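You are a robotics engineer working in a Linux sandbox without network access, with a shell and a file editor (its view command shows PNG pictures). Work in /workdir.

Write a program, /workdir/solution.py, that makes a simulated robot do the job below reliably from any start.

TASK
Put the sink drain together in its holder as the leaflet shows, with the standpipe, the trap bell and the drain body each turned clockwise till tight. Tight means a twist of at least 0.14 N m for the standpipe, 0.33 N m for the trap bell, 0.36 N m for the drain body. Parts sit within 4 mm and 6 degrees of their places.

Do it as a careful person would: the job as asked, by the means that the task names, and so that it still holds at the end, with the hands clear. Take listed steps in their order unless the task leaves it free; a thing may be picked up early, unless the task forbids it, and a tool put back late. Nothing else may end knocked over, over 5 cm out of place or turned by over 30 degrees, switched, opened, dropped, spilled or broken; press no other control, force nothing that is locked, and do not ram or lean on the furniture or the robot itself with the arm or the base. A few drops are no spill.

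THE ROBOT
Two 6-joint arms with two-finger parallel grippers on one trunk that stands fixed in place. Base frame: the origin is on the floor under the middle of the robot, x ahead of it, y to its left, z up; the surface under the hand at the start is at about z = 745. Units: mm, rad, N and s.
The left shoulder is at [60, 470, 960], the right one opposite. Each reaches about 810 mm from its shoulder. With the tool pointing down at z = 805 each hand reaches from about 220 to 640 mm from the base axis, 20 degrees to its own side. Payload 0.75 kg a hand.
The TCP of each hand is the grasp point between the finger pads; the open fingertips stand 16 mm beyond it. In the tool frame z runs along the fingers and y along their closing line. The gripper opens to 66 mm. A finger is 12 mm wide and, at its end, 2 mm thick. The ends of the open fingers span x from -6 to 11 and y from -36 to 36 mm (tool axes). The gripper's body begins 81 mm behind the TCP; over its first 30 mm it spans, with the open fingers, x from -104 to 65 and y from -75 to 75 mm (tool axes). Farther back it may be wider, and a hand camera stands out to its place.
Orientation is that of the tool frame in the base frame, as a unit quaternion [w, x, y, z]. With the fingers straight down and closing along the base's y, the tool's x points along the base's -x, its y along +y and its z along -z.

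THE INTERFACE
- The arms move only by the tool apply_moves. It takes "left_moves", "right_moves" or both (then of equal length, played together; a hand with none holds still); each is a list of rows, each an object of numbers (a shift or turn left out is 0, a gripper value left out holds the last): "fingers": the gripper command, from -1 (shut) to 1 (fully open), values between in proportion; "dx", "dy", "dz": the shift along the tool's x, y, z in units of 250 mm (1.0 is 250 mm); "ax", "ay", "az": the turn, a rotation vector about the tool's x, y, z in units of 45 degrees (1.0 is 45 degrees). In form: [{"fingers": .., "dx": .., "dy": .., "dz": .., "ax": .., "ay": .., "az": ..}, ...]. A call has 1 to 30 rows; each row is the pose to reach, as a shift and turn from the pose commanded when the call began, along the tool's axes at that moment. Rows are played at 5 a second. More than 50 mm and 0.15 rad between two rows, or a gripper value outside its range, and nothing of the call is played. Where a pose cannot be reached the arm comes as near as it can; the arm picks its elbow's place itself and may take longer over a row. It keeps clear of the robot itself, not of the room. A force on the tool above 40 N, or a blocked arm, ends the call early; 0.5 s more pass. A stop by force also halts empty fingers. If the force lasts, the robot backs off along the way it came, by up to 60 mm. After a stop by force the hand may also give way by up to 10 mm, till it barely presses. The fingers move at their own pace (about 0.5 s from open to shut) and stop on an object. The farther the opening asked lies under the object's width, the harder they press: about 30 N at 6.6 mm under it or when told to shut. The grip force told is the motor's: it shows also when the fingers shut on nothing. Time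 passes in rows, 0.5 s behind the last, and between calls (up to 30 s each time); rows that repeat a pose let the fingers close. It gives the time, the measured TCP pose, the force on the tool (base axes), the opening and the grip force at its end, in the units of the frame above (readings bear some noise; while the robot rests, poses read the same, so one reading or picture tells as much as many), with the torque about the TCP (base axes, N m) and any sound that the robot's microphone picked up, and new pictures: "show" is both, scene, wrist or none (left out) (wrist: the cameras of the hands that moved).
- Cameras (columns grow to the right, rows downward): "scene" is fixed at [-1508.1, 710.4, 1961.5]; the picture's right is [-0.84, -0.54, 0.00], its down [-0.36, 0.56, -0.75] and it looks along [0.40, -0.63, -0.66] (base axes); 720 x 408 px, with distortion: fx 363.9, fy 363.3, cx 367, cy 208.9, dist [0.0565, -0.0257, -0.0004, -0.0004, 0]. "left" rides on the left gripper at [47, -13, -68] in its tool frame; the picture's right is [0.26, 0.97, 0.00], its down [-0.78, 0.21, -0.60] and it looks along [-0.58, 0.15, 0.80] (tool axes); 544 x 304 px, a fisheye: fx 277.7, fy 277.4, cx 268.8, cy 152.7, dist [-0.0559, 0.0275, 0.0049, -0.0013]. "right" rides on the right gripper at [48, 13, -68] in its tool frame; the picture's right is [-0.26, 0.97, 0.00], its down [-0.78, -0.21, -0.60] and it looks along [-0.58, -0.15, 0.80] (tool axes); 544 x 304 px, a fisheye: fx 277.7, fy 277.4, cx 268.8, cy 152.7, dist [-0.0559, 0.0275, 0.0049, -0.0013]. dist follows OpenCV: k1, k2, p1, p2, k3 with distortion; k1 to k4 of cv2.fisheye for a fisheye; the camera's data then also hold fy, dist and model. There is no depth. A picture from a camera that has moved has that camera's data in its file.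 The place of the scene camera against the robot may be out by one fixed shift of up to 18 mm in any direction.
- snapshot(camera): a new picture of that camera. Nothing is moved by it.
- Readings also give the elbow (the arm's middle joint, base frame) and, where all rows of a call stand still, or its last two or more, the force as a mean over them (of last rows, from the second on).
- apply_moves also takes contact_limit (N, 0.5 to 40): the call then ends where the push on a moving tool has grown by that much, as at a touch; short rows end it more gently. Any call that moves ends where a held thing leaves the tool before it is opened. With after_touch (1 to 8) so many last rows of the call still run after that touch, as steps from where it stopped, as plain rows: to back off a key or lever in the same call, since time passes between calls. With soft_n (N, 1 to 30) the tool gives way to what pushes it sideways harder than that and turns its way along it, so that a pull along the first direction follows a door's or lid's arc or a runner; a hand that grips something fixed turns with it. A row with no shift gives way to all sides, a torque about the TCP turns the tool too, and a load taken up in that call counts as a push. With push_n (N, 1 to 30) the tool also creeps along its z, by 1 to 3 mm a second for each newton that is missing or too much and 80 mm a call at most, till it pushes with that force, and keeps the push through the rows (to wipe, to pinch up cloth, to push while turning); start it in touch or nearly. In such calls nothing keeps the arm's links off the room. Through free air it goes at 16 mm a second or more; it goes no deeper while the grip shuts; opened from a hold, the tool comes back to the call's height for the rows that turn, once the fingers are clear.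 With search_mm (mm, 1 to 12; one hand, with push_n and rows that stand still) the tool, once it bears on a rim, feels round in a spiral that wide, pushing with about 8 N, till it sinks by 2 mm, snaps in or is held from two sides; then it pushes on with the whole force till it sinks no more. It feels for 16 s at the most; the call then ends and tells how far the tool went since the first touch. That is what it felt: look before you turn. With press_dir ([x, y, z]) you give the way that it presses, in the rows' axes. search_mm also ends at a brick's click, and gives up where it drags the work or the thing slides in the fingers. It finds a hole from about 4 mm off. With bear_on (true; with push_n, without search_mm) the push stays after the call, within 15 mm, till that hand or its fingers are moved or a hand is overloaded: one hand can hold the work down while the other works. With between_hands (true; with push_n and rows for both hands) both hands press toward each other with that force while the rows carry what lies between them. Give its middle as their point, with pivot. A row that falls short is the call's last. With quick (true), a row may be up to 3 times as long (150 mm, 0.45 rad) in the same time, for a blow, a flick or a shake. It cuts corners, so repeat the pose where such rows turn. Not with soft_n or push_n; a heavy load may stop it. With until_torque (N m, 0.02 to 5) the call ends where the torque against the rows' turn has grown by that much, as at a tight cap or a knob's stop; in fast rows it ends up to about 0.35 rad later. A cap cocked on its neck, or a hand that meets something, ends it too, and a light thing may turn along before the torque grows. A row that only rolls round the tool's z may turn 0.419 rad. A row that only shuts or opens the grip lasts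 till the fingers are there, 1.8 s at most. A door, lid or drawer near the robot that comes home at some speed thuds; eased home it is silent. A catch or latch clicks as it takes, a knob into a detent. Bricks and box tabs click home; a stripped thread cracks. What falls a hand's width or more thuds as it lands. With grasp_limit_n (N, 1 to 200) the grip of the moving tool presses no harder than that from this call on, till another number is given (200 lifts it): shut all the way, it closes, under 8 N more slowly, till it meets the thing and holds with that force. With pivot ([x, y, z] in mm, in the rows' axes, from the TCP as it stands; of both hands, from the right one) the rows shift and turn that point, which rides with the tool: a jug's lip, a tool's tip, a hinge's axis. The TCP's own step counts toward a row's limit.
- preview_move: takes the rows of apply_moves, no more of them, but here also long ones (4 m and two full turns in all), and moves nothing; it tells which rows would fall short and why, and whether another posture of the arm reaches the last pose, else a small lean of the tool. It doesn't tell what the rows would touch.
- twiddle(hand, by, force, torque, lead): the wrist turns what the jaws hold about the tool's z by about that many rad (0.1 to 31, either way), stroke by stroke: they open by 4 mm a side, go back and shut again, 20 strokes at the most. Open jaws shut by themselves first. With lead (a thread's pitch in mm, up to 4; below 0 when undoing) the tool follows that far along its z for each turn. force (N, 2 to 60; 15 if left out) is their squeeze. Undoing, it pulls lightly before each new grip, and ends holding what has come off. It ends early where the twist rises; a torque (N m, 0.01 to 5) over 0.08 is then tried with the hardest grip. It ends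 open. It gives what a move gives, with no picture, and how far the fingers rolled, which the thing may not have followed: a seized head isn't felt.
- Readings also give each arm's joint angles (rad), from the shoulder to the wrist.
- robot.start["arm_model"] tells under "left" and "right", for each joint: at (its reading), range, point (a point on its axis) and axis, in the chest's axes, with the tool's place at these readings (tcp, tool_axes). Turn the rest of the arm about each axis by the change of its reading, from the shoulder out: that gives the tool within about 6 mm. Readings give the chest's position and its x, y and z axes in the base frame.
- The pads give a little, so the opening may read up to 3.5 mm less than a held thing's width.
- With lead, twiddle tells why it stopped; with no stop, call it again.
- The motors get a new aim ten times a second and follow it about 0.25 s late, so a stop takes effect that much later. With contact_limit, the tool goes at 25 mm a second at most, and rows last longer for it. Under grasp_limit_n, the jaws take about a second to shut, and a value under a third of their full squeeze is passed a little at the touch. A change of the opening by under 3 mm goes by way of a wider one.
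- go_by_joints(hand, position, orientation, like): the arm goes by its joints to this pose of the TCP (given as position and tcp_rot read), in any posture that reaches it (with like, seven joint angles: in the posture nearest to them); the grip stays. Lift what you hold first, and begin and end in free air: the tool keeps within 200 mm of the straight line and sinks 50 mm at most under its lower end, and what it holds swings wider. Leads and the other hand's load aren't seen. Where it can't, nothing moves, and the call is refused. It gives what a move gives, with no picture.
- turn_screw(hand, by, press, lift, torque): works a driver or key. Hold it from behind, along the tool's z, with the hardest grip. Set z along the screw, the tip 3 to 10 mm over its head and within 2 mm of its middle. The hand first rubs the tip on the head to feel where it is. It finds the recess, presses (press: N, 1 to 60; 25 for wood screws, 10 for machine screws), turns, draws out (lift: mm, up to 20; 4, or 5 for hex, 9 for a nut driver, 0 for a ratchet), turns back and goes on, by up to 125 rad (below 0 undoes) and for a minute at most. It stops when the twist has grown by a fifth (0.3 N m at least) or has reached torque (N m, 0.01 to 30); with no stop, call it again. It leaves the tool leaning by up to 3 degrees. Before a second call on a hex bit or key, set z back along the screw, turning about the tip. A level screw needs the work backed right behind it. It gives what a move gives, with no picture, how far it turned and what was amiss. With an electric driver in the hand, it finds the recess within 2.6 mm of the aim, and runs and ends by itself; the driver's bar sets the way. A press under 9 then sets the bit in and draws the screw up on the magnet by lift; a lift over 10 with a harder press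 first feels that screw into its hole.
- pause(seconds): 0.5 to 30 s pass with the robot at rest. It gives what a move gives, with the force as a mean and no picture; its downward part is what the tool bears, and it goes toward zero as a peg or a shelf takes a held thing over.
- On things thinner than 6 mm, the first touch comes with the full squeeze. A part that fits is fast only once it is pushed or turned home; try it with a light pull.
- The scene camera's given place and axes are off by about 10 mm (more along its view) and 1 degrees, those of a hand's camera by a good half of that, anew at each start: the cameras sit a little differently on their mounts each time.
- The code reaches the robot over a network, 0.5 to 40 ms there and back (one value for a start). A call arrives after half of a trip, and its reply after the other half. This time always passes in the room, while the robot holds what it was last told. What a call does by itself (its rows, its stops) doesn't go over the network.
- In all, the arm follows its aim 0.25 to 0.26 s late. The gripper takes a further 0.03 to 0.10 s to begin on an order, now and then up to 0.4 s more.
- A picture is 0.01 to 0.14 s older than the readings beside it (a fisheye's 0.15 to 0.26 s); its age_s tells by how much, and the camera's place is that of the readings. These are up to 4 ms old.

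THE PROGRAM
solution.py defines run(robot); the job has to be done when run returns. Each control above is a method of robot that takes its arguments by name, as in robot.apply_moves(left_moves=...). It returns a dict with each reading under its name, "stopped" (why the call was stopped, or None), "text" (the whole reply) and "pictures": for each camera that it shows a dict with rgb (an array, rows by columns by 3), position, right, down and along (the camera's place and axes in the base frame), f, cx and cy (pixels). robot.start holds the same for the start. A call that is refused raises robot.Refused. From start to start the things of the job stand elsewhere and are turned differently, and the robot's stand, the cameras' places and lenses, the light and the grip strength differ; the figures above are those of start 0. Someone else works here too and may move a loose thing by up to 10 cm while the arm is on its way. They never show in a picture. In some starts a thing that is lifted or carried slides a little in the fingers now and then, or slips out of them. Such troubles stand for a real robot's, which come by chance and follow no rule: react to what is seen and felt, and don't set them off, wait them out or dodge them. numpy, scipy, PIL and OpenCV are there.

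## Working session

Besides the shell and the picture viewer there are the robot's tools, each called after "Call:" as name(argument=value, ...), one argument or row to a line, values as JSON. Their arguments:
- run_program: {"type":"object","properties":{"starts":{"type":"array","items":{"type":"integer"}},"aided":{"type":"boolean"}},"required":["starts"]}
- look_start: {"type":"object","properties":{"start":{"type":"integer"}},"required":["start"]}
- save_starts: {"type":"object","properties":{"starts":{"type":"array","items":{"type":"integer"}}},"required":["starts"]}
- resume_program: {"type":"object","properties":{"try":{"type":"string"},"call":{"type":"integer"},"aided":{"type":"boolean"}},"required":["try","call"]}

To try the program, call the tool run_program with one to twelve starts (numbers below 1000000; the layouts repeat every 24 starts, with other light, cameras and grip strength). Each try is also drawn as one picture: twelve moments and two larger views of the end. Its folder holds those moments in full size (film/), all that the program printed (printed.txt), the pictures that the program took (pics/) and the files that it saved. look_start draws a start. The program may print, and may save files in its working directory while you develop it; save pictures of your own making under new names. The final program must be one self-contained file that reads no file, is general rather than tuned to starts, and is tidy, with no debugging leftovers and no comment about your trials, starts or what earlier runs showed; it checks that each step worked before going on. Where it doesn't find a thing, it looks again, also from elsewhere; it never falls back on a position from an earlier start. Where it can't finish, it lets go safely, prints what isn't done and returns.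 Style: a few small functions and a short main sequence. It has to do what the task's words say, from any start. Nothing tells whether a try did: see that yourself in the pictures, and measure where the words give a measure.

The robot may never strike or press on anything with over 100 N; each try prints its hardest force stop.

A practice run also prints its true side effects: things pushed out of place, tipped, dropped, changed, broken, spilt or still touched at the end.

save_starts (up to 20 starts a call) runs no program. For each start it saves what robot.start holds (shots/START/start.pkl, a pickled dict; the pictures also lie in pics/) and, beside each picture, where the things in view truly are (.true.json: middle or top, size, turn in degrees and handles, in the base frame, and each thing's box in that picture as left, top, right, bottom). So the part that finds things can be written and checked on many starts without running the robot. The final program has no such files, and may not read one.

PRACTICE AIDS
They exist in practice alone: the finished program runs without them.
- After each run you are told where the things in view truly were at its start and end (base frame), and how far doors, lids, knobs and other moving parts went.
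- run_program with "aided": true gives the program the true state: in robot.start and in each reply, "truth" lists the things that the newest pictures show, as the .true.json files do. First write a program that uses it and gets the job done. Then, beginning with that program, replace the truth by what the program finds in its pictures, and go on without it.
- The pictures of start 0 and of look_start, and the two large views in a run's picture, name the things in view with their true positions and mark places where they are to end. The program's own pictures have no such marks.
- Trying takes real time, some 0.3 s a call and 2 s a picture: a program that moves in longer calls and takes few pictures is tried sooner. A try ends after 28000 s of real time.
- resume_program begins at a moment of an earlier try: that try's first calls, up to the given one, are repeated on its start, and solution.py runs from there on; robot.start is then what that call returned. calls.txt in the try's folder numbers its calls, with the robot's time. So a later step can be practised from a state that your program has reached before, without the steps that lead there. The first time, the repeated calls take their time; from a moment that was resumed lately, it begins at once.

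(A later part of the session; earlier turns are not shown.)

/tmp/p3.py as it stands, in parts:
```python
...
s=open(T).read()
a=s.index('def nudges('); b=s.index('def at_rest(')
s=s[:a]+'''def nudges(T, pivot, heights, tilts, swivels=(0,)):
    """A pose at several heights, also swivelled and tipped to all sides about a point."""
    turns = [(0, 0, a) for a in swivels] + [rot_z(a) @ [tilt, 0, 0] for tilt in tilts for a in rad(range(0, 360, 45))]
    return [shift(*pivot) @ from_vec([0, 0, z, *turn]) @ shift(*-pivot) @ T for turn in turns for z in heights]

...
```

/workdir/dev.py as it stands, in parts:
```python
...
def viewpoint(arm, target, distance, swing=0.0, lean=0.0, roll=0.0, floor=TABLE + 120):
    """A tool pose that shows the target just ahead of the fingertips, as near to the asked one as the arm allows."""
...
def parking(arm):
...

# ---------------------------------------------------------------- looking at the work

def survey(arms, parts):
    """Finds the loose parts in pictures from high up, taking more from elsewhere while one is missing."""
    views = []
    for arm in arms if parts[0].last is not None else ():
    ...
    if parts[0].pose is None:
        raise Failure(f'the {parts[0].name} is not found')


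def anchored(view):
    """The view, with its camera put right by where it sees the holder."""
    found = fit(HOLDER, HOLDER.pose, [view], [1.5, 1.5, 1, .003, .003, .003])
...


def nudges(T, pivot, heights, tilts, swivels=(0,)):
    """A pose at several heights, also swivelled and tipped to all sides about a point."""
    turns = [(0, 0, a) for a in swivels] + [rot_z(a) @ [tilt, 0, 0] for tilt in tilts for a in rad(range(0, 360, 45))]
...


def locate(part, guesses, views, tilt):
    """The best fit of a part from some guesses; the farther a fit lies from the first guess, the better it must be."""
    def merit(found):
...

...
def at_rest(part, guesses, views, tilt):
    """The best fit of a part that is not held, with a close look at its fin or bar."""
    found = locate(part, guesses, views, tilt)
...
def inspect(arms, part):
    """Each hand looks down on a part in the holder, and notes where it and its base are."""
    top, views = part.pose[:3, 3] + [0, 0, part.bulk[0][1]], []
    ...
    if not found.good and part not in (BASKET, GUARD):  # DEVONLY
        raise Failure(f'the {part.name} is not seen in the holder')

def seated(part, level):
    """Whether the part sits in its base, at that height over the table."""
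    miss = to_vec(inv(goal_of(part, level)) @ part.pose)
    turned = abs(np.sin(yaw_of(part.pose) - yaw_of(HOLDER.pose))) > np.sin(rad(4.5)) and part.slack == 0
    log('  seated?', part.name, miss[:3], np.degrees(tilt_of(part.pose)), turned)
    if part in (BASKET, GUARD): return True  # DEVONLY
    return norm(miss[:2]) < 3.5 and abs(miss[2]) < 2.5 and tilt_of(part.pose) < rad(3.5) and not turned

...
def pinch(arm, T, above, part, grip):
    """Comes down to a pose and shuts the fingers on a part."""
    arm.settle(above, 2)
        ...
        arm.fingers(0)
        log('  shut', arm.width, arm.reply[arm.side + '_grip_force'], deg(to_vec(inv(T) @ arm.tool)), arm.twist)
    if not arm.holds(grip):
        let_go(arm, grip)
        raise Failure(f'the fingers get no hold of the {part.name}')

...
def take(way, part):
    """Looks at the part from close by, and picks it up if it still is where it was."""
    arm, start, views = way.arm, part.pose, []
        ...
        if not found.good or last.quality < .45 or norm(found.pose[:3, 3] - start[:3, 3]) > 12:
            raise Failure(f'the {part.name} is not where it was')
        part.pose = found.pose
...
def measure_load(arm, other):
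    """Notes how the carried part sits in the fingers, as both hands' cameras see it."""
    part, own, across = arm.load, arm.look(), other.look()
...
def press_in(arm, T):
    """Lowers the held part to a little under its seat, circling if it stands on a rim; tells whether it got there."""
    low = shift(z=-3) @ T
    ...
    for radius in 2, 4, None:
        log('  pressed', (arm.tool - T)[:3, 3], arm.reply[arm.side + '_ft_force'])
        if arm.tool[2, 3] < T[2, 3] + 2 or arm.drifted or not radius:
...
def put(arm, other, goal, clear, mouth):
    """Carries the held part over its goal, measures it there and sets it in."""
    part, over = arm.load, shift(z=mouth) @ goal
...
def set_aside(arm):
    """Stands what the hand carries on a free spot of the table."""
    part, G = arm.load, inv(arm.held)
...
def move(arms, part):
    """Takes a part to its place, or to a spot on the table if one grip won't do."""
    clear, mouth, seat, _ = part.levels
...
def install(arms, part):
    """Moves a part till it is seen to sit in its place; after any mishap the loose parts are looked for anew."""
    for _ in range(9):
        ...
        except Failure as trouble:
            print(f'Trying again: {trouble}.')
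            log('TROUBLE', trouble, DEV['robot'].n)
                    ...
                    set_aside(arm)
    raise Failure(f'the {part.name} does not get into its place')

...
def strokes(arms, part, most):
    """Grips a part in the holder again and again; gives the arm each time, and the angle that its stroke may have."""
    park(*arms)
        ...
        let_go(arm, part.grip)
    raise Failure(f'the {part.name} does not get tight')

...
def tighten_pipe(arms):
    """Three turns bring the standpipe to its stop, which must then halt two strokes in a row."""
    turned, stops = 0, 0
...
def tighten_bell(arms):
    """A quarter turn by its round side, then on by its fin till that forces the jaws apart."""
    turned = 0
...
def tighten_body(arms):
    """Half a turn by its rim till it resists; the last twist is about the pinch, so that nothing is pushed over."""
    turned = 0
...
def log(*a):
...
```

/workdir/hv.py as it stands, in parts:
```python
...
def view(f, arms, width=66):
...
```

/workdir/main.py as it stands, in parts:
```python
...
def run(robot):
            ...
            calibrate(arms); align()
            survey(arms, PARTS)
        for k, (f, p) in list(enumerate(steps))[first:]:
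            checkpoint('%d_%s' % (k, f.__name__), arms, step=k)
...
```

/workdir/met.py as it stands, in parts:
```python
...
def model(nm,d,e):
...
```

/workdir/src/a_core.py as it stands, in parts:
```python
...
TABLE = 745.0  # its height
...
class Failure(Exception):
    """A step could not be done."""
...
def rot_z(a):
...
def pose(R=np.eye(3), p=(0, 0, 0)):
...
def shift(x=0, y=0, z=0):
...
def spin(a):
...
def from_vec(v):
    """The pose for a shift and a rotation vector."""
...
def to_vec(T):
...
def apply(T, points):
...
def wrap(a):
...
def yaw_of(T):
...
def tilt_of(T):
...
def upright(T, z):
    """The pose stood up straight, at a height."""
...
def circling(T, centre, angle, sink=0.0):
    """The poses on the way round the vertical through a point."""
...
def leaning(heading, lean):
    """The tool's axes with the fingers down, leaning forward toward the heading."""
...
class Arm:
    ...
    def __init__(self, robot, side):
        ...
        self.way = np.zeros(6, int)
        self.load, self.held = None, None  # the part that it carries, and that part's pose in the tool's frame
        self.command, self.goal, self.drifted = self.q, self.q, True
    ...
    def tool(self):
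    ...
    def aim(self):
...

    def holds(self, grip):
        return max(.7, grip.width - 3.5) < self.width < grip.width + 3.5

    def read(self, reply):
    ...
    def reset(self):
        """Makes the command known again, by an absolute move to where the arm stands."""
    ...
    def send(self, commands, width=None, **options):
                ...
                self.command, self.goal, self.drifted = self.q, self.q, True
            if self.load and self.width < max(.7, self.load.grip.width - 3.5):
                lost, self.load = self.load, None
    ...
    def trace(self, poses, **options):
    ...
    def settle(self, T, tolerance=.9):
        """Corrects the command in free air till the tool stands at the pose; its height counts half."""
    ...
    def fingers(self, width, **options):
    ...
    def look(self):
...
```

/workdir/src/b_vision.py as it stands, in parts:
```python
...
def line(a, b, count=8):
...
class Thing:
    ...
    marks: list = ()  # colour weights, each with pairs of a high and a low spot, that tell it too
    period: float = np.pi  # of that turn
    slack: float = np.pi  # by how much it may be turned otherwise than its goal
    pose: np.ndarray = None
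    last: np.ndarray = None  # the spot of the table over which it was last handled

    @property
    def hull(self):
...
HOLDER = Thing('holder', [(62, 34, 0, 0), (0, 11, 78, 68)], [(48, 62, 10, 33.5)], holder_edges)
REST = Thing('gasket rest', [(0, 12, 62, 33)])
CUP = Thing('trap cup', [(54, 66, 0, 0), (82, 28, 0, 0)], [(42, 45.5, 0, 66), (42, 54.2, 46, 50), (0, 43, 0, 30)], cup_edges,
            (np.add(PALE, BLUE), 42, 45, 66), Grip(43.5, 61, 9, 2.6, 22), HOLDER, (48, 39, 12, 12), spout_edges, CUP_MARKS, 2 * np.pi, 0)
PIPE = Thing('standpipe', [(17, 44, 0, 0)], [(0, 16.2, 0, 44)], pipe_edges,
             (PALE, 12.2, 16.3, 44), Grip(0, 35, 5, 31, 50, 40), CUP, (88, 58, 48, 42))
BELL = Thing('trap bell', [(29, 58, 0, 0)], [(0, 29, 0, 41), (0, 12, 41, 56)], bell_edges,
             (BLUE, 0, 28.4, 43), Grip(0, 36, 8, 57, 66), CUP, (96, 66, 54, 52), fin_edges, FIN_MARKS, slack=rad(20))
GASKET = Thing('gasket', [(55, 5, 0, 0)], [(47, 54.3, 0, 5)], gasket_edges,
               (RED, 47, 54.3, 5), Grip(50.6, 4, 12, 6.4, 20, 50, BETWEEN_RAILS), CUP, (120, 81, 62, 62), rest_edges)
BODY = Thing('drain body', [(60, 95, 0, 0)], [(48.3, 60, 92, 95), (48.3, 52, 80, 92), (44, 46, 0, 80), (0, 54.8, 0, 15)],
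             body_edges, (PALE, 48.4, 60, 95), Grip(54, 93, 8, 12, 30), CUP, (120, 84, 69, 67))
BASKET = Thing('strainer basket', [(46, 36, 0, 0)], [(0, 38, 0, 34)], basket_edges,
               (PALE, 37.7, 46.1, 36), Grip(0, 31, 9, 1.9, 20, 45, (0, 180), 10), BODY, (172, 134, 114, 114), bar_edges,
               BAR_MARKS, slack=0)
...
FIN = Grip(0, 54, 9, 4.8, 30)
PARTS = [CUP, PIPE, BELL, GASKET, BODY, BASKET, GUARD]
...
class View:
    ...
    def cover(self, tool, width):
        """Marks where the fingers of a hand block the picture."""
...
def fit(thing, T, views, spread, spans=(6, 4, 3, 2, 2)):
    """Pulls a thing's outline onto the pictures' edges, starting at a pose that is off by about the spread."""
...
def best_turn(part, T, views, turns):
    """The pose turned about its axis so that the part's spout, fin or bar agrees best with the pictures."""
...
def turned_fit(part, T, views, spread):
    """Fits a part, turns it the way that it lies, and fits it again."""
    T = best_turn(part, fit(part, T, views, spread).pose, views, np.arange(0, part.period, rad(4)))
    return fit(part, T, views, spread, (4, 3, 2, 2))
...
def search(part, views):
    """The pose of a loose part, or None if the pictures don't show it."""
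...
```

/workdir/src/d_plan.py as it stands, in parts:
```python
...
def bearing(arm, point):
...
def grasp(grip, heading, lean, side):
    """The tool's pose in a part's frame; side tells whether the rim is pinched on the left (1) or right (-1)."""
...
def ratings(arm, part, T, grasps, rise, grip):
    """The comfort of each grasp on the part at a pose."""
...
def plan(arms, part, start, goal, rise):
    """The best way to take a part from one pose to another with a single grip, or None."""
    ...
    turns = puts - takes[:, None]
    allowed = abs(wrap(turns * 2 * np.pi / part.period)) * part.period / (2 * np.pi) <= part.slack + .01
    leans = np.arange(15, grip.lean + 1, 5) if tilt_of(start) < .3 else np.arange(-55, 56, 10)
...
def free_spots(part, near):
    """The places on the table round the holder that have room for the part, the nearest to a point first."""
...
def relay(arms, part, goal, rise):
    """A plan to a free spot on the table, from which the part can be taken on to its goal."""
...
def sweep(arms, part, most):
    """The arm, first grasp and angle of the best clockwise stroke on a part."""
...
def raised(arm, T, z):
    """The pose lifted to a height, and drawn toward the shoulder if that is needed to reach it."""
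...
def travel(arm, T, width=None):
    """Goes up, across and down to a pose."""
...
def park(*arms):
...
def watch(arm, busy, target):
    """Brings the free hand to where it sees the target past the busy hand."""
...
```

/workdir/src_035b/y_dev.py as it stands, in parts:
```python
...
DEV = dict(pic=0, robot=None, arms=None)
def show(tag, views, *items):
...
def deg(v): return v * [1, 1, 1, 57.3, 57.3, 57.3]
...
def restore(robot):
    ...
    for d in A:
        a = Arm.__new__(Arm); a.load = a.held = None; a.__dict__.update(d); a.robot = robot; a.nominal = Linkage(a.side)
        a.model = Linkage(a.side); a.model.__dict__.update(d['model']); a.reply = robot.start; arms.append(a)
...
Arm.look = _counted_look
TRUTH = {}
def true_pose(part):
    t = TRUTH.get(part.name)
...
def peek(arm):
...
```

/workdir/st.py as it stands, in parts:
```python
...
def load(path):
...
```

View /workdir/v/a.png

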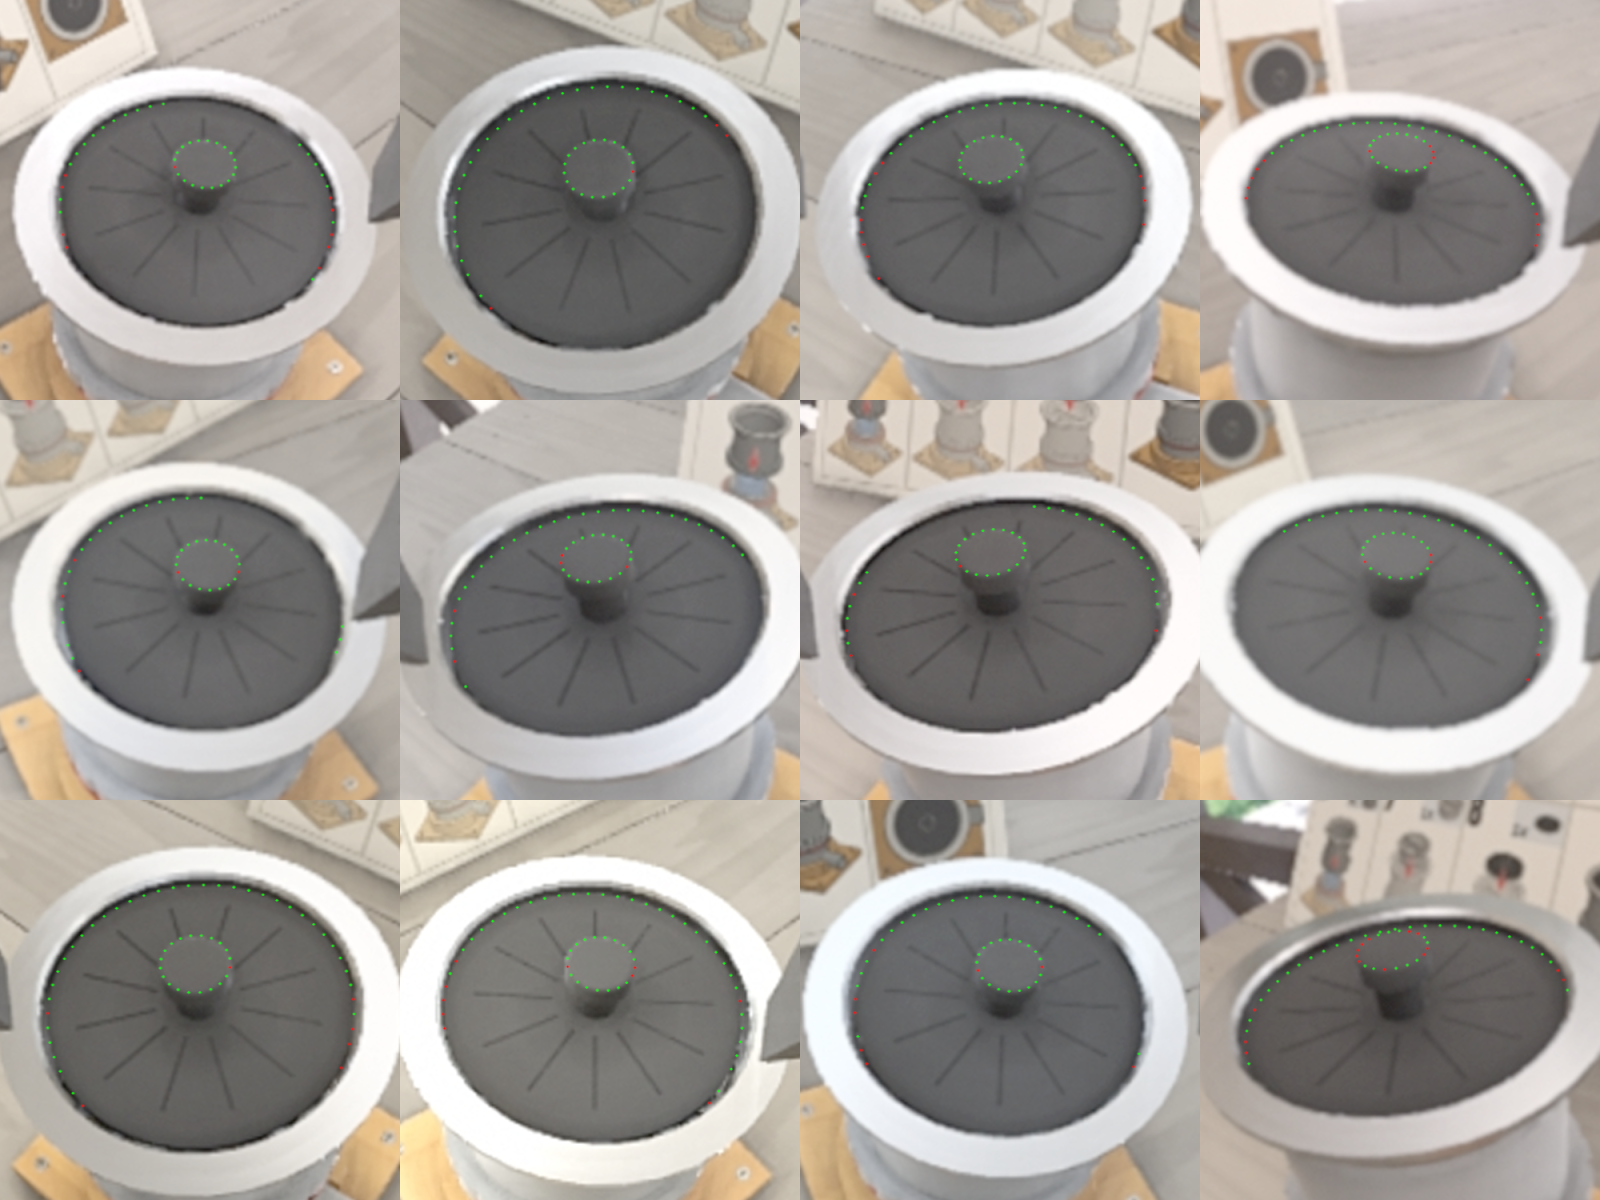

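```bash
cd /workdir && cat > src/e_task.py <<'E'


# ---------------------------------------------------------------- looking at the work

def survey(arms, parts, rounds):
    """Finds the loose parts in so many rounds of pictures from high up, and in more from elsewhere if one is missing."""
    views = []
    for arm in arms if parts[0].last is not None else ():
        park(*arms)
        with suppress(Failure):
            travel(arm, viewpoint(arm, parts[0].last, 290), 66)
            views.append(arm.look())
    park(*arms)
    for part in parts:
        part.pose = None
    for count, (x, z, lean, offsets) in enumerate(OVERVIEWS, 1):
        for arm in arms:
            for y in HOLDER.pose[1, 3] + np.sign(arm.model.shoulder[1]) * np.array(offsets):
                arm.swing(raised(arm, pose(leaning(0, rad(lean)), [x, y, z]), z), width=66)
                views.append(arm.look())
            arm.swing(parking(arm))
        if parts[0].last is not None: stash('again', views, *parts)  # DEVONLY
        for part in sorted(parts, key=lambda part: (part.last is not None, -np.prod(part.bulk[0][:2]))):
            if part.pose is None and count >= min(rounds, len(OVERVIEWS)):
                part.pose = search(part, views)
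                note('survey', part, part.pose)
        if GASKET in parts and GASKET.pose is not None and abs(GASKET.pose[2, 3] - TABLE - REST.bulk[0][1]) < 3:
            REST.pose = upright(GASKET.pose, TABLE)
        if all(part.pose is not None for part in parts):
            return
    stash('lost', views, *parts)
    if parts[0].pose is None:
        raise Failure(f'the {parts[0].name} is not found')


def anchored(view):
    """The view, with its camera put right by where it sees the holder."""
    found = fit(HOLDER, HOLDER.pose, [view], [1.5, 1.5, 1, .003, .003, .003])
    log('  anchor', view.arm.side, found.quality, found.count, deg(to_vec(inv(HOLDER.pose) @ found.pose)))
    if found.good:
        view.camera = HOLDER.pose @ inv(found.pose) @ view.camera
    return view


def nudges(T, pivot, heights, tilts, swivels=(0,)):
    """A pose at several heights, also swivelled and tipped to all sides about a point."""
    turns = [(0, 0, a) for a in swivels] + [rot_z(a) @ [tilt, 0, 0] for tilt in tilts for a in rad(range(0, 360, 45))]
    return [shift(*pivot) @ from_vec([0, 0, z, *turn]) @ shift(*-pivot) @ T for turn in turns for z in heights]


def locate(part, guesses, views, tilt):
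    """The best fit of a part from some guesses; the farther a fit lies from the first guess, the better it must be."""
    def merit(found):
        away = to_vec(inv(guesses[0] @ top) @ found.pose @ top)
        return found.score - .003 * norm(away[:3]) - .25 * norm(away[3:5])

    top, spread = shift(z=part.bulk[0][1]), np.array([4, 4, 3, tilt, tilt, .08 if part is CUP else .001])
    fits = [fit(part, guesses[0], views, spread / 3, (3, 2, 2))]
    for T in guesses:
        fits.append(fit(part, T, views, spread, (9, 6, 4, 3, 2, 2)))
        if fits[-1].score > .66:
            break
    return max(fits, key=merit)


def at_rest(part, guesses, views, tilt):
    """The best fit of a part that is not held, with a close look at its fin or bar."""
    found = locate(part, guesses, views, tilt)
    if part in (BELL, BASKET):
        found.pose = best_turn(part, found.pose, views, rad(np.arange(-12, 12.1, .75)))
    return found


def inspect(arms, part):
    """Each hand looks down on a part in the holder, and notes where it and its base are."""
    top = part.pose[:3, 3] + [0, 0, part.bulk[0][1]]
    for distance, swing in (190, 0), (160, .5), (160, -.5):
        views = []
        for arm in sorted(arms, key=lambda arm: norm(arm.tool[:3, 3] - top)):
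            park(arms[arms[0] is arm])
            travel(arm, viewpoint(arm, top, distance, swing), 66)
            views.append(anchored(arm.look()))
        stash('inspect', views, part)
        if part.base is not HOLDER:
            base = fit(part.base, part.base.pose, views, [1.5, 1.5, 1.5, .02, .02, .001])
            part.base.pose = base.pose if base.good else part.base.pose
            note('base', part.base, base.pose, base)
        found = at_rest(part, nudges(part.pose, part.pose[:3, 3], (0, 5, 10, 15), (.15,)), views, .05)
        note('inspect', part, found.pose, found)
        show('inspect', views, (part, found.pose))
        if found.good:
            part.pose = found.pose
            return
    raise Failure(f'the {part.name} is not seen in the holder')


def seated(part, level):
    """Whether the part sits in its base, at that height over the table."""
    miss = to_vec(inv(goal_of(part, level)) @ part.pose)
    turned = part.slack == 0 and abs(wrap(miss[5] * part.folds)) / part.folds > rad(4.5)
    log('  seated?', part.name, miss[:3], np.degrees(tilt_of(part.pose)), turned)
    return norm(miss[:2]) < 3.5 and abs(miss[2]) < 3 and tilt_of(part.pose) < rad(4) and not turned


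# ---------------------------------------------------------------- carrying

def nearest(arms):
    return min(arms, key=lambda arm: norm(arm.model.shoulder - HOLDER.pose[:3, 3]))


def goal_of(part, level):
    return pose(HOLDER.pose[:3, :3], [*part.base.pose[:2, 3], TABLE + level])


def pinch(arm, T, above, part, grip):
    """Comes down to a pose and shuts the fingers on a part."""
    arm.settle(above, 2)
    arm.grip = grip
    if arm.line(T, 6):
        arm.settle(T)
        log('  at', deg(to_vec(inv(T) @ arm.tool)))
        arm.fingers(0)
        log('  shut', arm.width, arm.reply[arm.side + '_grip_force'], deg(to_vec(inv(T) @ arm.tool)), arm.twist)
    if not arm.holds():
        raise Failure(f'the fingers get no hold of the {part.name}')


def let_go(arm):
    opening, arm.grip, arm.load = arm.grip.opening, None, None
    arm.fingers(opening)
    arm.goal = arm.q
    arm.line(raised(arm, arm.tool, arm.tool[2, 3] + 28), 7)
    if arm.drifted:
        arm.reset()


def take(way, part):
    """Looks at the part from close by, and picks it up if it still is where it was."""
    arm, start, views = way.arm, part.pose, []
    part.last = upright(start, TABLE)[:3, 3]
    heading = yaw_of(start @ way.grasp) + np.pi - bearing(arm, start[:3, 3])
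    travel(arm, viewpoint(arm, apply(start, np.array([0, 0, part.bulk[0][1]])), 170, wrap(heading), .2), 66)
    for _ in range(2):
        views.append(arm.look())
        found = at_rest(part, [part.pose], views, .004 if tilt_of(start) < .02 else .04)
        last = fit(part, found.pose, views[-1:], [1, 1, 1, .004, .004, .001], (3, 2))
        note('near', part, found.pose, found, last.quality, last.count)
        show('near', views[-1:], (part, found.pose))
        if not found.good or last.quality < .45 or norm(found.pose[:3, 3] - start[:3, 3]) > 12:
            raise Failure(f'the {part.name} is not where it was')
        part.pose = found.pose
        if len(views) == 1:
            travel(arm, part.pose @ shift(z=30) @ way.grasp, part.grip.opening)
    pinch(arm, part.pose @ way.grasp, part.pose @ shift(z=22) @ way.grasp, part, part.grip)
    arm.load, arm.held, part.pose, part.turned = part, inv(way.grasp), None, 0
    arm.line(raised(arm, arm.aim, arm.aim[2, 3] + 30), 6)


def measure_load(arm, other):
    """Notes how the carried part sits in the fingers, as both hands' cameras see it."""
    part, own, across = arm.load, arm.look(), other.look()
    across.cover(arm.tool, arm.width)
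    pinched = apply(arm.tool, np.array([3, 0, part.grip.along]))
    guesses = nudges(arm.tool @ arm.held, pinched, (0, -4, -8, 4), (.12, .24), (0, .07, -.07) if part.grip.radius else (0,))
    found = locate(part, guesses, [own, anchored(across)], .08)
    note('held', part, found.pose, found, arm.width, deg(to_vec(inv(guesses[0]) @ found.pose)))
    show('held', [own, across], (part, found.pose))
    if found.good:
        arm.held = inv(arm.tool) @ found.pose


def press_in(arm, T):
    """Lowers the held part to a little under its seat, circling if it stands on a rim; tells whether it got there."""
    low = shift(z=-3) @ T
    arm.line(low, 3, free=False)
    for radius in 2, 4, None:
        log('  pressed', (arm.tool - T)[:3, 3], arm.reply[arm.side + '_ft_force'])
        if arm.tool[2, 3] < T[2, 3] + 2 or arm.drifted or not radius:
            break
        arm.trace([*(shift(radius * np.cos(a), radius * np.sin(a)) @ low for a in np.arange(0, 7, .45)), low], free=False)
    return arm.tool[2, 3] < T[2, 3] + 2


def put(arm, other, goal, clear, mouth):
    """Carries the held part over its goal, measures it there and sets it in."""
    part, over = arm.load, shift(z=mouth) @ goal
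    travel(arm, shift(z=clear) @ goal @ inv(arm.held))
    watch(other, arm, goal[:3, 3] + [0, 0, clear])
    for _ in range(3):
        measure_load(arm, other)
        arm.line(over @ inv(arm.held), 5)
        arm.settle(over @ inv(arm.held), 1.5)
        measure_load(arm, other)
        arm.settle(over @ inv(arm.held), .7)
        log('  mouth', deg(to_vec(inv(over) @ arm.tool @ arm.held)))
        if part is GASKET or press_in(arm, goal @ inv(arm.held)):
            part.pose, part.last = goal, upright(goal, TABLE)[:3, 3]
            return let_go(arm)
        arm.line(shift(z=8) @ over @ inv(arm.held), 5)
        if arm.drifted:
            arm.reset()
    raise Failure(f'the {part.name} does not go in')


def set_aside(arm):
    """Stands what the hand carries on a free spot of the table."""
    part, G = arm.load, inv(arm.held)
    for spot in free_spots(part, arm.tool[:3, 3]):
        grasps = [spin(turn) @ G for turn in rad(np.arange(0, 360, 15))]
        scores = ratings(arm, part, shift(*spot), grasps, 40, part.grip)
        if scores.max() > 10:
            T = shift(*spot) @ grasps[scores.argmax()]
            travel(arm, shift(z=35) @ T)
            arm.line(T, 4, free=False)
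            part.last = spot
            return


def empty_hands(arms):
    """Puts down and lets go whatever the hands hold."""
    for arm in sorted(arms, key=lambda arm: arm.grip is not None):
        with suppress(Failure):
            if arm.load:
                set_aside(arm)
        with suppress(Failure):
            if arm.grip:
                let_go(arm)
            park(arm)


def move(arms, part):
    """Takes a part to its place, or to a spot on the table if one grip won't do."""
    clear, mouth, seat, _ = part.levels
    goal = goal_of(part, seat)
    if part is BELL:  # so that its fin ends up pointing along the nearer arm
        goal = pose(rot_z(bearing(nearest(arms), goal[:3, 3]) + rad(100)), goal[:3, 3])
    direct = plan(arms, part, part.pose, goal, clear - seat)
    way = direct or relay(arms, part, goal, clear - seat)
    log('PLAN', part.name, way.arm.side, bool(direct), way.score, way.goal[:3, 3], np.degrees([tilt_of(way.grasp), yaw_of(inv(part.pose) @ way.goal)]))
    park(*arms)
    take(way, part)
    put(way.arm, arms[arms[0] is way.arm], way.goal, *((clear - seat, mouth - seat) if direct else (35, 10)))


def install(arms, part):
    """Moves a part till it is seen to sit in its place; after any mishap the loose parts are looked for anew."""
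    for attempt in range(9):
        try:
            if part.pose is None:
                survey(arms, PARTS[PARTS.index(part):], 1 + attempt // 2)
            if norm(part.pose[:2, 3] - part.base.pose[:2, 3]) < 10:
                inspect(arms, part)
                if seated(part, part.levels[2]):
                    return
            move(arms, part)
        except Failure as trouble:
            print(f'Trying again: {trouble}.')
            log('TROUBLE', trouble, DEV['robot'].n)
            empty_hands(arms)
            part.pose = None
    raise Failure(f'the {part.name} does not get into its place')


# ---------------------------------------------------------------- turning

def strokes(arms, part, most):
    """Grips a part in the holder again and again; gives the arm each time, and the angle that its stroke may have."""
    park(*arms)
    part.pose = upright(part.pose, np.clip(part.pose[2, 3], *np.add(TABLE, part.levels[:1:-1])))
    arm, G, angle = sweep(arms, part, most)
    first, height = part.pose @ G, part.pose[2, 3]
    log('SWEEP', part.name, arm.side, np.degrees([tilt_of(G), wrap(yaw_of(first) + np.pi - bearing(arm, first[:3, 3])), angle]))
    travel(arm, shift(z=28) @ first, part.grip.opening)
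    for _ in range(30):
        T = shift(z=part.pose[2, 3] - height) @ first
        above = shift(z=28) @ T
        back = wrap(yaw_of(arm.tool @ inv(above)))
        if abs(back) > .1:
            arm.trace([*circling(above, part.pose[:3, 3], back)[::-1], above])
        pinch(arm, T, above, part, part.grip)
        yield arm, angle
        let_go(arm)
    raise Failure(f'the {part.name} does not get tight')


def turn(arm, part, angle, lead=0.0, centre=None, **options):
    """Turns the gripped part clockwise, down a thread with that lead a turn, and notes how far the hand went."""
    before, sink = arm.tool, lead / (2 * np.pi)
    centre = part.pose[:3, 3] if centre is None else centre
    arm.trace(circling(shift(z=-2 * (lead > 0)) @ arm.aim, centre, -angle, sink * angle), free=False, **options)
    went = -yaw_of(arm.tool @ inv(before))
    part.pose = upright(part.pose @ spin(-went), max(TABLE + part.levels[3], part.pose[2, 3] - sink * went))
    part.turned += went
    log('  turn', np.degrees([angle, went]), apply(arm.tool @ inv(before), centre) - centre, arm.drifted, arm.width, arm.twist, peek(arm))


def wring(arm, part, done, centre=None):
    """Turns on in small steps till the sign of tightness shows, and lets go."""
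    for _ in range(15):
        turn(arm, part, rad(4), centre=centre)
        if done():
            return let_go(arm)
    raise Failure(f'the {part.name} does not get tight')


def tighten_pipe(arms):
    """Three turns bring the standpipe to its stop, which must then halt two strokes in a row."""
    stops = 0
    for arm, most in strokes(arms, PIPE, 120):
        turn(arm, PIPE, np.clip(rad(1090) - PIPE.turned, rad(25), most), 2, until_torque=.17)
        stops = stops + 1 if arm.drifted and PIPE.turned > rad(960) else 0
        if stops == 2:
            return let_go(arm)


def tighten_bell(arms):
    """A quarter turn by its round side, then on by its fin till that forces the jaws apart."""
    for arm, most in strokes(arms, BELL, 100) if BELL.turned < rad(80) else ():
        turn(arm, BELL, min(most, rad(90) - BELL.turned), 8)
        if BELL.turned >= rad(80):
            let_go(arm)
            break
    inspect(arms, BELL)
    park(*arms)
    arm, BELL.pose = nearest(arms), upright(BELL.pose, TABLE + BELL.levels[3])
    heading = np.pi * (np.cos(yaw_of(BELL.pose) - bearing(arm, BELL.pose[:3, 3])) < 0)
    lean = max(rad(np.arange(10, 46, 5)), key=lambda lean: -20 * lean + ratings(
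        arm, BELL, BELL.pose, [grasp(FIN, heading - on, lean, 0) for on in rad([0, 15, 30])], 28, FIN).min())
    T = BELL.pose @ grasp(FIN, heading, lean, 0)
    travel(arm, shift(z=28) @ T, FIN.opening)
    pinch(arm, T, shift(z=28) @ T, BELL, FIN)
    wring(arm, BELL, lambda: arm.width > FIN.width + 2.8 and arm.twist > .2)


def tighten_body(arms):
    """Half a turn by its rim till it resists; the last twist is about the pinch, so that nothing is pushed over."""
    for arm, most in strokes(arms, BODY, 130):
        left, idle = most - rad(20), arm.twist
        while left > rad(2):
            step = np.clip(rad(168) - BODY.turned, rad(3), left)
            turn(arm, BODY, step, 4 * (step > rad(10)))
            left -= step
            if BODY.turned > rad(150) and arm.twist > max(.3, idle + .2):
                width = arm.width
                return wring(arm, BODY, lambda: arm.twist > .6 or arm.width > width + 5, arm.tool[:3, 3])


TIGHTENING = {PIPE: tighten_pipe, BELL: tighten_bell, BODY: tighten_body}


def tighten(arms, part):
    """Turns a part till it is tight and is seen to sit right."""
    for _ in range(3):
        try:
            TIGHTENING[part](arms)
            inspect(arms, part)
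            if seated(part, part.levels[3]):
                return
        except Failure as trouble:
            print(f'Trying again: {trouble}.')
            log('TROUBLE', trouble, DEV['robot'].n)
            empty_hands(arms)
    raise Failure(f'the {part.name} does not get tight in its place')
E
cat > /tmp/p5.py <<'E'
from sub import sub
V='src/b_vision.py'; T='src/e_task.py'; A='src/a_core.py'; P='src/d_plan.py'
sub(T,'''# ---------------------------------------------------------------- looking at the work
''','''# ---------------------------------------------------------------- looking at the work

OVERVIEWS = [(290, 1070, -8, (210, 100, -10)), (380, 1000, 0, (260, 150, 40)), (230, 980, 10, (250, 120, 0))]

''')
sub(A,'''    def holds(self, grip):
        return max(.7, grip.width - 3.5) < self.width < grip.width + 3.5
''','''    def holds(self, spread=3.5):
        """Whether the opening is about that of its grip."""
        return max(.7, self.grip.width - 3.5) < self.width < self.grip.width + spread
''')
sub(A,"if self.load and self.width < max(.7, self.load.grip.width - 3.5):","if self.load and not self.holds(np.inf):")
sub(A,"self.load, self.held = None, None  # the part that it carries, and that part's pose in the tool's frame","self.grip = self.load = self.held = None  # its grip, the part that it carries and that part's pose in the tool's frame")
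sub(V,"    period: float = np.pi  # of that turn\n","    folds: int = 2  # how often it looks the same in a full turn\n")
sub(V,"CUP_MARKS, 2 * np.pi, 0)","CUP_MARKS, 1, 0)")
sub(V,"np.arange(0, part.period, rad(4))","rad(np.arange(0, 360 / part.folds, 4))")
sub(V,"    last: np.ndarray = None  # the spot of the table over which it was last handled\n","    last: np.ndarray = None  # the spot of the table over which it was last handled\n    turned: float = 0  # clockwise, since it was set in\n")
sub(P,"abs(wrap(turns * 2 * np.pi / part.period)) * part.period / (2 * np.pi) <= part.slack + .01","abs(wrap(turns * part.folds)) / part.folds <= part.slack + .01")
sub('src/y_dev.py',"a.load = a.held = None;","a.load = a.held = a.grip = None;")
sub('src/y_dev.py',"TRUTH = {}","TRUTH = {}\nThing.period = property(lambda s: 2 * np.pi / s.folds)")
sub(T,"turned = part.slack == 0 and abs(wrap(miss[5] * part.folds)) / part.folds > rad(4.5)","askew = part.slack == 0 and abs(wrap(yaw_of(inv(HOLDER.pose) @ part.pose) * part.folds)) / part.folds > rad(4.5)")
sub(T,"np.degrees(tilt_of(part.pose)), turned)","np.degrees(tilt_of(part.pose)), askew)")
sub(T,"and not turned","and not askew")
sub(T,"miss = to_vec(inv(goal_of(part, level)) @ part.pose)","miss = (part.pose - goal_of(part, level))[:3, 3]")
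sub('main.py',"            survey(arms, PARTS)\n","            survey(arms, PARTS, 1)\n")
E
python3 /tmp/p5.py && ./mk.sh main.py && (python3 /tmp/m.py guard basket > /tmp/e1.txt &  python3 /tmp/m.py standpipe bell body > /tmp/e2.txt; wait); cut -c1-150 /tmp/e1.txt; cut -c1-150 /tmp/e2.txt | awk '{print}' | head -90
```

```text
48/s076 guard q0.84 n97 miss [1.09 0.55 0.06] tilt 0.4  | true 150 0 err [-0.65 -0.2   0.06] 
49/s075 guard q0.70 n109 miss [-0.2   0.94  0.57] tilt 0.1  | true 150 0 err [-1.15  0.3   0.57] 
50/s127 guard q0.83 n100 miss [1.27 0.45 0.34] tilt 0.2  | true 150 0 err [-0.76  0.01  0.34] 
51/s076 guard q0.76 n102 miss [-0.99  0.26 -0.46] tilt 0.2  | true 150 0 err [ 0.65 -0.13 -0.46] 
52/s076 guard q0.79 n118 miss [-0.13  1.15  0.31] tilt 0.1  | true 150 0 err [-0.76  0.43  0.31] 
53/s085 guard q0.70 n102 miss [ 1.17 -0.2   0.21] tilt 0.1  | true 150 0 err [-0.31 -0.22  0.21] 
54/s073 guard q0.83 n118 miss [-0.18  0.4   0.16] tilt 0.1  | true 150 0 err [-0.46 -0.31  0.16] 
55/s085 guard q0.86 n102 miss [ 1.35 -0.01 -0.09] tilt 0.2  | true 150 0 err [-0.65  0.49 -0.09] 
56/s098 guard q0.65 n107 miss [-1.04  0.22  1.  ] tilt 0.1  | true 150 0 err [-1.35  0.63  1.  ] 
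57/s076 guard q0.84 n89 miss [-0.16  1.36  0.23] tilt 0.2  | true 150 0 err [-0.34 -0.19  0.23] 
58/s073 guard q0.82 n112 miss [-0.51  0.35  0.35] tilt 0.2  | true 150 0 err [-0.64 -0.15  0.35] 
59/s073 guard q0.80 n112 miss [0.54 0.37 0.01] tilt 0.2  | true 150 0 err [-0.19  0.28  0.01] 
48/s067 basket q0.90 n158 miss [-0.08  0.25 -0.9 ] tilt 1.7 yaw -0.0 | true 114 0 err [-1.12  0.06 -0.9 ] yerr -0.0
49/s066 basket q0.83 n142 miss [ 0.1   0.55 -0.5 ] tilt 2.4 yaw 0.7 | true 114 0 err [-1.71 -0.09 -0.5 ] yerr 0.7
50/s118 basket q0.91 n154 miss [-0.1   0.26  0.  ] tilt 1.8 yaw 0.0 | true 114 0 err [-1.38  0.17  0.  ] yerr 0.0
51/s067 basket q0.92 n154 miss [-0.73  0.51 -0.44] tilt 0.3 yaw -0.8 | true 114 0 err [-0.46  0.17 -0.44] yerr 0.2
52/s064 basket q0.97 n185 miss [-0.04  0.5  -0.15] tilt 0.4 yaw 0.0 | true 114 0 err [ 0.08  0.14 -0.15] yerr -0.0
53/s076 basket q0.85 n141 miss [ 1.33  1.05 -0.13] tilt 0.1 yaw -0.0 | true 114 0 err [-0.08 -0.84 -0.13] yerr 0.0
54/s064 basket q0.96 n160 miss [-0.74  0.65  0.11] tilt 0.2 yaw -0.0 | true 114 0 err [-0.96 -0.07  0.11] yerr -0.0
55/s076 basket q0.95 n169 miss [-1.37 -0.58  0.3 ] tilt 0.4 yaw -0.0 | true 114 0 err [-0.7   0.15  0.3 ] yerr 0.0
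56/s089 basket q0.91 n149 miss [-0.67  1.53 -0.17] tilt 0.5 yaw -0.8 | true 114 0 err [-0.71 -0.36 -0.17] yerr -0.2
57/s067 basket q0.97 n157 miss [-1.13  1.09  0.  ] tilt 0.3 yaw 0.0 | true 114 0 err [-0.81 -0.3   0.  ] yerr 0.0
58/s064 basket q0.94 n164 miss [-1.58 -0.6   0.56] tilt 0.6 yaw 0.8 | true 114 0 err [-1.35 -0.06  0.56] yerr 0.8
59/s064 basket q0.94 n170 miss [-0.89 -0.77 -0.48] tilt 0.4 yaw -0.0 | true 114 0 err [-0.75 -0.55 -0.48] yerr -0.0
48/s019 standpipe q0.99 n140 miss [-0.09  0.76  0.61] tilt 0.3  | true 48 0 err [-0.56  0.25  0.61] 
48/s022 standpipe q0.96 n141 miss [-0.06  0.97 -5.62] tilt 0.4  | true 42 0 err [0.41 0.4  0.38] 
49/s016 standpipe q0.97 n143 miss [0.07 0.87 0.69] tilt 0.5  | true 48 0 err [-0.53  0.05  0.69] 
49/s019 standpipe q0.99 n134 miss [ 0.03  0.91 -5.48] tilt 0.5  | true 42 0 err [-0.02 -0.04  0.52] 
50/s070 standpipe q0.95 n142 miss [-0.04  0.6   0.93] tilt 0.4  | true 48 0 err [-0.14  0.16  0.93] 
50/s073 standpipe q0.94 n142 miss [ 0.33  1.14 -5.32] tilt 0.6  | true 42 0 err [-0.1  -0.26  0.68] 
51/s019 standpipe q0.94 n141 miss [-0.02  0.62  0.31] tilt 0.5  | true 48 0 err [-0.53  0.34  0.31] 
51/s022 standpipe q0.91 n142 miss [ 0.32  0.84 -5.75] tilt 0.4  | true 42 0 err [-0.34 -0.57  0.25] 
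52/s016 standpipe q0.99 n142 miss [-0.32  0.47  0.5 ] tilt 0.4  | true 48 0 err [-0.1   0.14  0.5 ] 
52/s019 standpipe q0.94 n142 miss [ 0.03  0.62 -5.5 ] tilt 0.4  | true 42 0 err [-0.53  0.55  0.5 ] 
53/s016 standpipe q0.97 n137 miss [0.05 0.85 0.58] tilt 0.2  | true 48 0 err [0.07 0.32 0.58] 
53/s019 standpipe q0.97 n131 miss [ 0.31  0.91 -5.56] tilt 0.3  | true 42 0 err [-0.42  0.13  0.44] 
54/s016 standpipe q0.97 n141 miss [0.24 0.33 0.58] tilt 0.3  | true 48 0 err [-0.28 -0.14  0.58] 
54/s019 standpipe q0.97 n133 miss [ 0.26  0.58 -5.69] tilt 0.3  | true 42 0 err [-0.1  -0.23  0.31] 
55/s024 standpipe q0.97 n141 miss [0.01 0.71 0.43] tilt 0.4  | true 48 0 err [-0.56  0.19  0.43] 
55/s027 standpipe q0.94 n142 miss [ 0.07  0.86 -5.75] tilt 0.5  | true 42 0 err [-0.18 -0.08  0.25] 
56/s041 standpipe q0.90 n141 miss [-0.09  0.7   0.2 ] tilt 0.0  | true 48 0 err [ 0.2  -0.08  0.2 ] 
56/s044 standpipe q0.92 n141 miss [-0.06  0.71 -5.53] tilt 0.4  | true 42 0 err [0.07 0.37 0.47] 
57/s016 standpipe q0.98 n141 miss [0.03 0.82 0.64] tilt 0.4  | true 48 0 err [-0.39  0.1   0.64] 
57/s019 standpipe q0.96 n141 miss [ 0.14  0.84 -5.37] tilt 0.6  | true 42 0 err [-0.18 -0.29  0.63] 
58/s016 standpipe q0.90 n142 miss [0.14 0.47 0.93] tilt 0.3  | true 48 0 err [-0.49  0.27  0.93] 
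58/s019 standpipe q0.93 n142 miss [ 0.17  0.77 -5.19] tilt 0.5  | true 42 0 err [-0.83  0.05  0.81] 
59/s016 standpipe q0.92 n142 miss [-0.17  0.42  0.45] tilt 0.4  | true 48 0 err [0.   0.5  0.45] 
59/s019 standpipe q0.93 n142 miss [ 0.29  0.99 -5.61] tilt 0.6  | true 42 0 err [ 0.07 -0.2   0.39] 
48/s031 bell q0.90 n173 miss [-0.06  0.84  0.25] tilt 0.2  | true 54 0 err [-0.37  0.24  0.25] yerr -4.0
48/s034 bell q0.83 n174 miss [-0.08  0.9  -1.66] tilt 0.1  | true 52 0 err [-0.14 -0.02  0.34] yerr 3.7
48/s037 bell q0.81 n175 miss [ 0.09  0.72 -1.37] tilt 0.0  | true 52 0 err [ 0.14 -0.08  0.63] yerr 5.3
49/s030 bell q0.78 n160 miss [0.07 0.95 0.76] tilt 0.3  | true 54 0 err [0.04 0.46 0.76] yerr -3.4
49/s033 bell q0.84 n155 miss [ 0.54  0.55 -1.54] tilt 0.3  | true 52 0 err [-0.82 -0.37  0.46] yerr -1.6
49/s036 bell q0.70 n150 miss [ 0.59  0.22 -1.72] tilt 0.8  | true 52 0 err [-1.08 -0.4   0.28] yerr -4.8
50/s082 bell q0.90 n171 miss [0.32 0.53 0.48] tilt 0.3  | true 54 0 err [0.03 0.06 0.48] yerr 5.2
50/s085 bell q0.75 n167 miss [ 0.44  0.94 -1.18] tilt 0.1  | true 52 0 err [-0.07 -0.03  0.82] yerr -0.8
50/s088 bell q0.77 n167 miss [ 0.33  0.65 -1.41] tilt 0.3  | true 52 0 err [-0.32  0.03  0.59] yerr 1.4
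51/s031 bell q0.85 n165 miss [0.21 0.7  0.06] tilt 0.1  | true 54 0 err [-0.48  0.09  0.06] yerr 1.1
51/s034 bell q0.87 n160 miss [ 0.26  0.61 -1.72] tilt 0.3  | true 52 0 err [-0.58 -0.46  0.28] yerr 2.8
51/s037 bell q0.73 n161 miss [ 0.18  0.68 -1.77] tilt 0.2  | true 52 0 err [-0.23 -0.36  0.23] yerr 4.0
52/s028 bell q0.95 n173 miss [-0.23  0.2   0.35] tilt 0.2  | true 54 0 err [-0.65  0.49  0.35] yerr -1.5
52/s031 bell q0.95 n174 miss [-0.21  0.28 -1.61] tilt 0.2  | true 52 0 err [ 0.22 -0.27  0.39] yerr 4.6
52/s034 bell q0.83 n173 miss [-0.09  0.58 -1.31] tilt 0.2  | true 52 0 err [-0.34 -0.11  0.69] yerr 5.9
53/s028 bell q0.87 n156 miss [0.05 1.01 0.14] tilt 0.1  | true 54 0 err [-0.28 -0.41  0.14] yerr 5.3
53/s031 bell q0.80 n156 miss [-0.08  0.84 -1.51] tilt 0.3  | true 52 0 err [-0.13 -0.25  0.49] yerr 0.9
53/s034 bell q0.75 n155 miss [-0.32  0.62 -1.71] tilt 0.2  | true 52 0 err [-0.56  0.32  0.29] yerr 2.5
54/s028 bell q0.83 n160 miss [0.4  0.43 0.72] tilt 0.1  | true 54 0 err [-0.59 -0.18  0.72] yerr -0.8
54/s031 bell q0.95 n161 miss [ 0.46  0.61 -1.43] tilt 0.2  | true 52 0 err [-0.47 -0.12  0.57] yerr -0.1
54/s034 bell q0.80 n160 miss [ 0.5   0.49 -1.43] tilt 0.2  | true 52 0 err [-0.49 -0.27  0.57] yerr 0.4
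55/s040 bell q0.84 n174 miss [-0.13  0.59  0.48] tilt 0.1  | true 54 0 err [-0.46 -0.37  0.48] yerr -0.4
55/s043 bell q0.92 n173 miss [ 0.23  0.72 -1.04] tilt 0.2  | true 52 0 err [-0.34 -0.31  0.96] yerr -1.0
55/s046 bell q0.82 n174 miss [ 0.14  0.78 -1.14] tilt 0.1  | true 52 0 err [-0.32 -0.22  0.86] yerr -6.2
56/s053 bell q0.79 n166 miss [0.1  0.75 0.3 ] tilt 0.1  | true 54 0 err [-0.19 -0.16  0.3 ] yerr 1.6
56/s056 bell q0.84 n163 miss [ 0.17  0.67 -1.64] tilt 0.3  | true 52 0 err [-0.24 -0.43  0.36] yerr 2.2
56/s059 bell q0.75 n162 miss [ 0.12  0.63 -1.51] tilt 0.5  | true 52 0 err [-0.82 -0.06  0.49] yerr 2.2
57/s031 bell q0.93 n169 miss [0.34 1.02 0.37] tilt 0.2  | true 54 0 err [-0.42 -0.5   0.37] yerr 4.5
57/s034 bell q0.82 n167 miss [ 0.22  0.85 -1.71] tilt 0.4  | true 52 0 err [0.11 0.16 0.29] yerr -1.8
57/s037 bell q0.78 n168 miss [ 0.2   0.86 -1.3 ] tilt 0.2  | true 52 0 err [-0.36 -0.09  0.7 ] yerr 2.7
58/s028 bell q0.88 n175 miss [0.07 0.57 0.51] tilt 0.3  | true 54 0 err [-0.68 -0.28  0.51] yerr -3.2
58/s031 bell q0.89 n171 miss [ 0.22  0.81 -1.13] tilt 0.1  | true 52 0 err [-0.65 -0.4   0.87] yerr -3.2
58/s034 bell q0.80 n171 miss [ 0.1   0.77 -1.54] tilt 0.2  | true 52 0 err [-0.8  -0.41  0.46] yerr 3.5
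59/s028 bell q0.82 n168 miss [0.45 0.9  0.03] tilt 0.1  | true 54 0 err [-0.48 -0.41  0.03] yerr -4.0
59/s031 bell q0.80 n166 miss [ 0.04  1.03 -1.23] tilt 0.2  | true 52 0 err [-0.46 -0.33  0.77] yerr -0.3
59/s034 bell q0.78 n165 miss [ 0.38  0.97 -1.66] tilt 0.1  | true 52 0 err [-0.21 -0.08  0.34] yerr -0.8
48/s055 body q0.83 n257 miss [-0.65 -0.01  0.4 ] tilt 0.1  | true 69 0 err [0.15 0.04 0.4 ] 
48/s058 body q0.82 n252 miss [-0.15  1.01 -1.47] tilt 0.3  | true 67 0 err [-0.83 -0.46  0.53] 
49/s054 body q0.75 n256 miss [-0.29  0.58  0.7 ] tilt 0.3  | true 69 0 err [-1.06  0.71  0.7 ] 
49/s057 body q0.79 n253 miss [-0.31 -0.38 -1.24] tilt 0.2  | true 67 0 err [-1.01  0.73  0.76] 
50/s106 body q0.83 n231 miss [-0.59 -0.14  0.53] tilt 0.1  | true 69 0 err [-0.23 -0.25  0.53] 
50/s109 body q0.84 n227 miss [ 0.23  0.35 -1.63] tilt 0.1  | true 67 0 err [-0.73 -0.07  0.37] 
51/s055 body q0.83 n235 miss [-0.2   1.13 -0.06] tilt 0.2  | true 69 0 err [ 0.33  0.22 -0.06] 
51/s058 body q0.82 n238 miss [ 0.79  1.75 -1.95] tilt 0.1  | true 67 0 err [-0.04  0.24  0.05] 
52/s052 body q0.93 n236 miss [0.05 0.84 0.34] tilt 0.1  | true 69 0 err [-0.55 -0.06  0.34] 
52/s055 body q0.92 n236 miss [ 0.92  1.71 -1.52] tilt 0.2  | true 67 0 err [-0.68  0.07  0.48] 
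53/s058 body q0.85 n242 miss [0.17 0.83 0.05] tilt 0.1  | true 69 0 err [-0.63  0.28  0.05] 
53/s061 body q0.86 n246 miss [ 1.22  1.84 -2.03] tilt 0.1  | true 67 0 err [-0.62 -0.76 -0.03] 
54/s052 body q0.89 n254 miss [-0.37 -1.25  0.42] tilt 0.1  | true 69 0 err [-1.05  0.34  0.42] 
54/s055 body q0.89 n259 miss [ 0.66 -0.19 -1.57] tilt 0.1  | true 67 0 err [-0.99  0.31  0.43] 
55/s064 body q0.93 n229 miss [-0.43  0.56  0.58] tilt 0.2  | true 69 0 err [-1.05  0.26  0.58] 
55/s067 body q0.92 n229 miss [ 0.7   0.06 -1.45] tilt 0.2  | true 67 0 err [-0.55  0.14  0.55] 
56/s077 body q0.85 n248 miss [-0.85  0.24  0.21] tilt 0.2  | true 69 0 err [ 0.14 -0.6   0.21] 
56/s080 body q0.85 n255 miss [-1.24 -0.03 -1.87] tilt 0.2  | true 67 0 err [-0.13 -0.21  0.13] 
57/s055 body q0.89 n234 miss [0.07 0.8  0.22] tilt 0.0  | true 69 0 err [-0.39 -0.06  0.22] 
57/s058 body q0.87 n232 miss [-0.22  0.33 -1.9 ] tilt 0.0  | true 67 0 err [ 0.14 -0.77  0.1 ] 
58/s052 body q0.82 n251 miss [0.21 0.34 0.67] tilt 0.1  | true 69 0 err [-0.15 -0.32  0.67] 
58/s055 body q0.80 n246 miss [ 0.19 -0.64 -1.38] tilt 0.1  | true 67 0 err [-0.91  0.31  0.62] 
59/s052 body q0.77 n240 miss [0.21 0.14 0.47] tilt 0.0  | true 69 0 err [-0.03 -0.08  0.47] 
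59/s055 body q0.80 n243 miss [ 0.26  0.96 -1.63] tilt 0.1  | true 67 0 err [-0.22 -0.12  0.37] 
```

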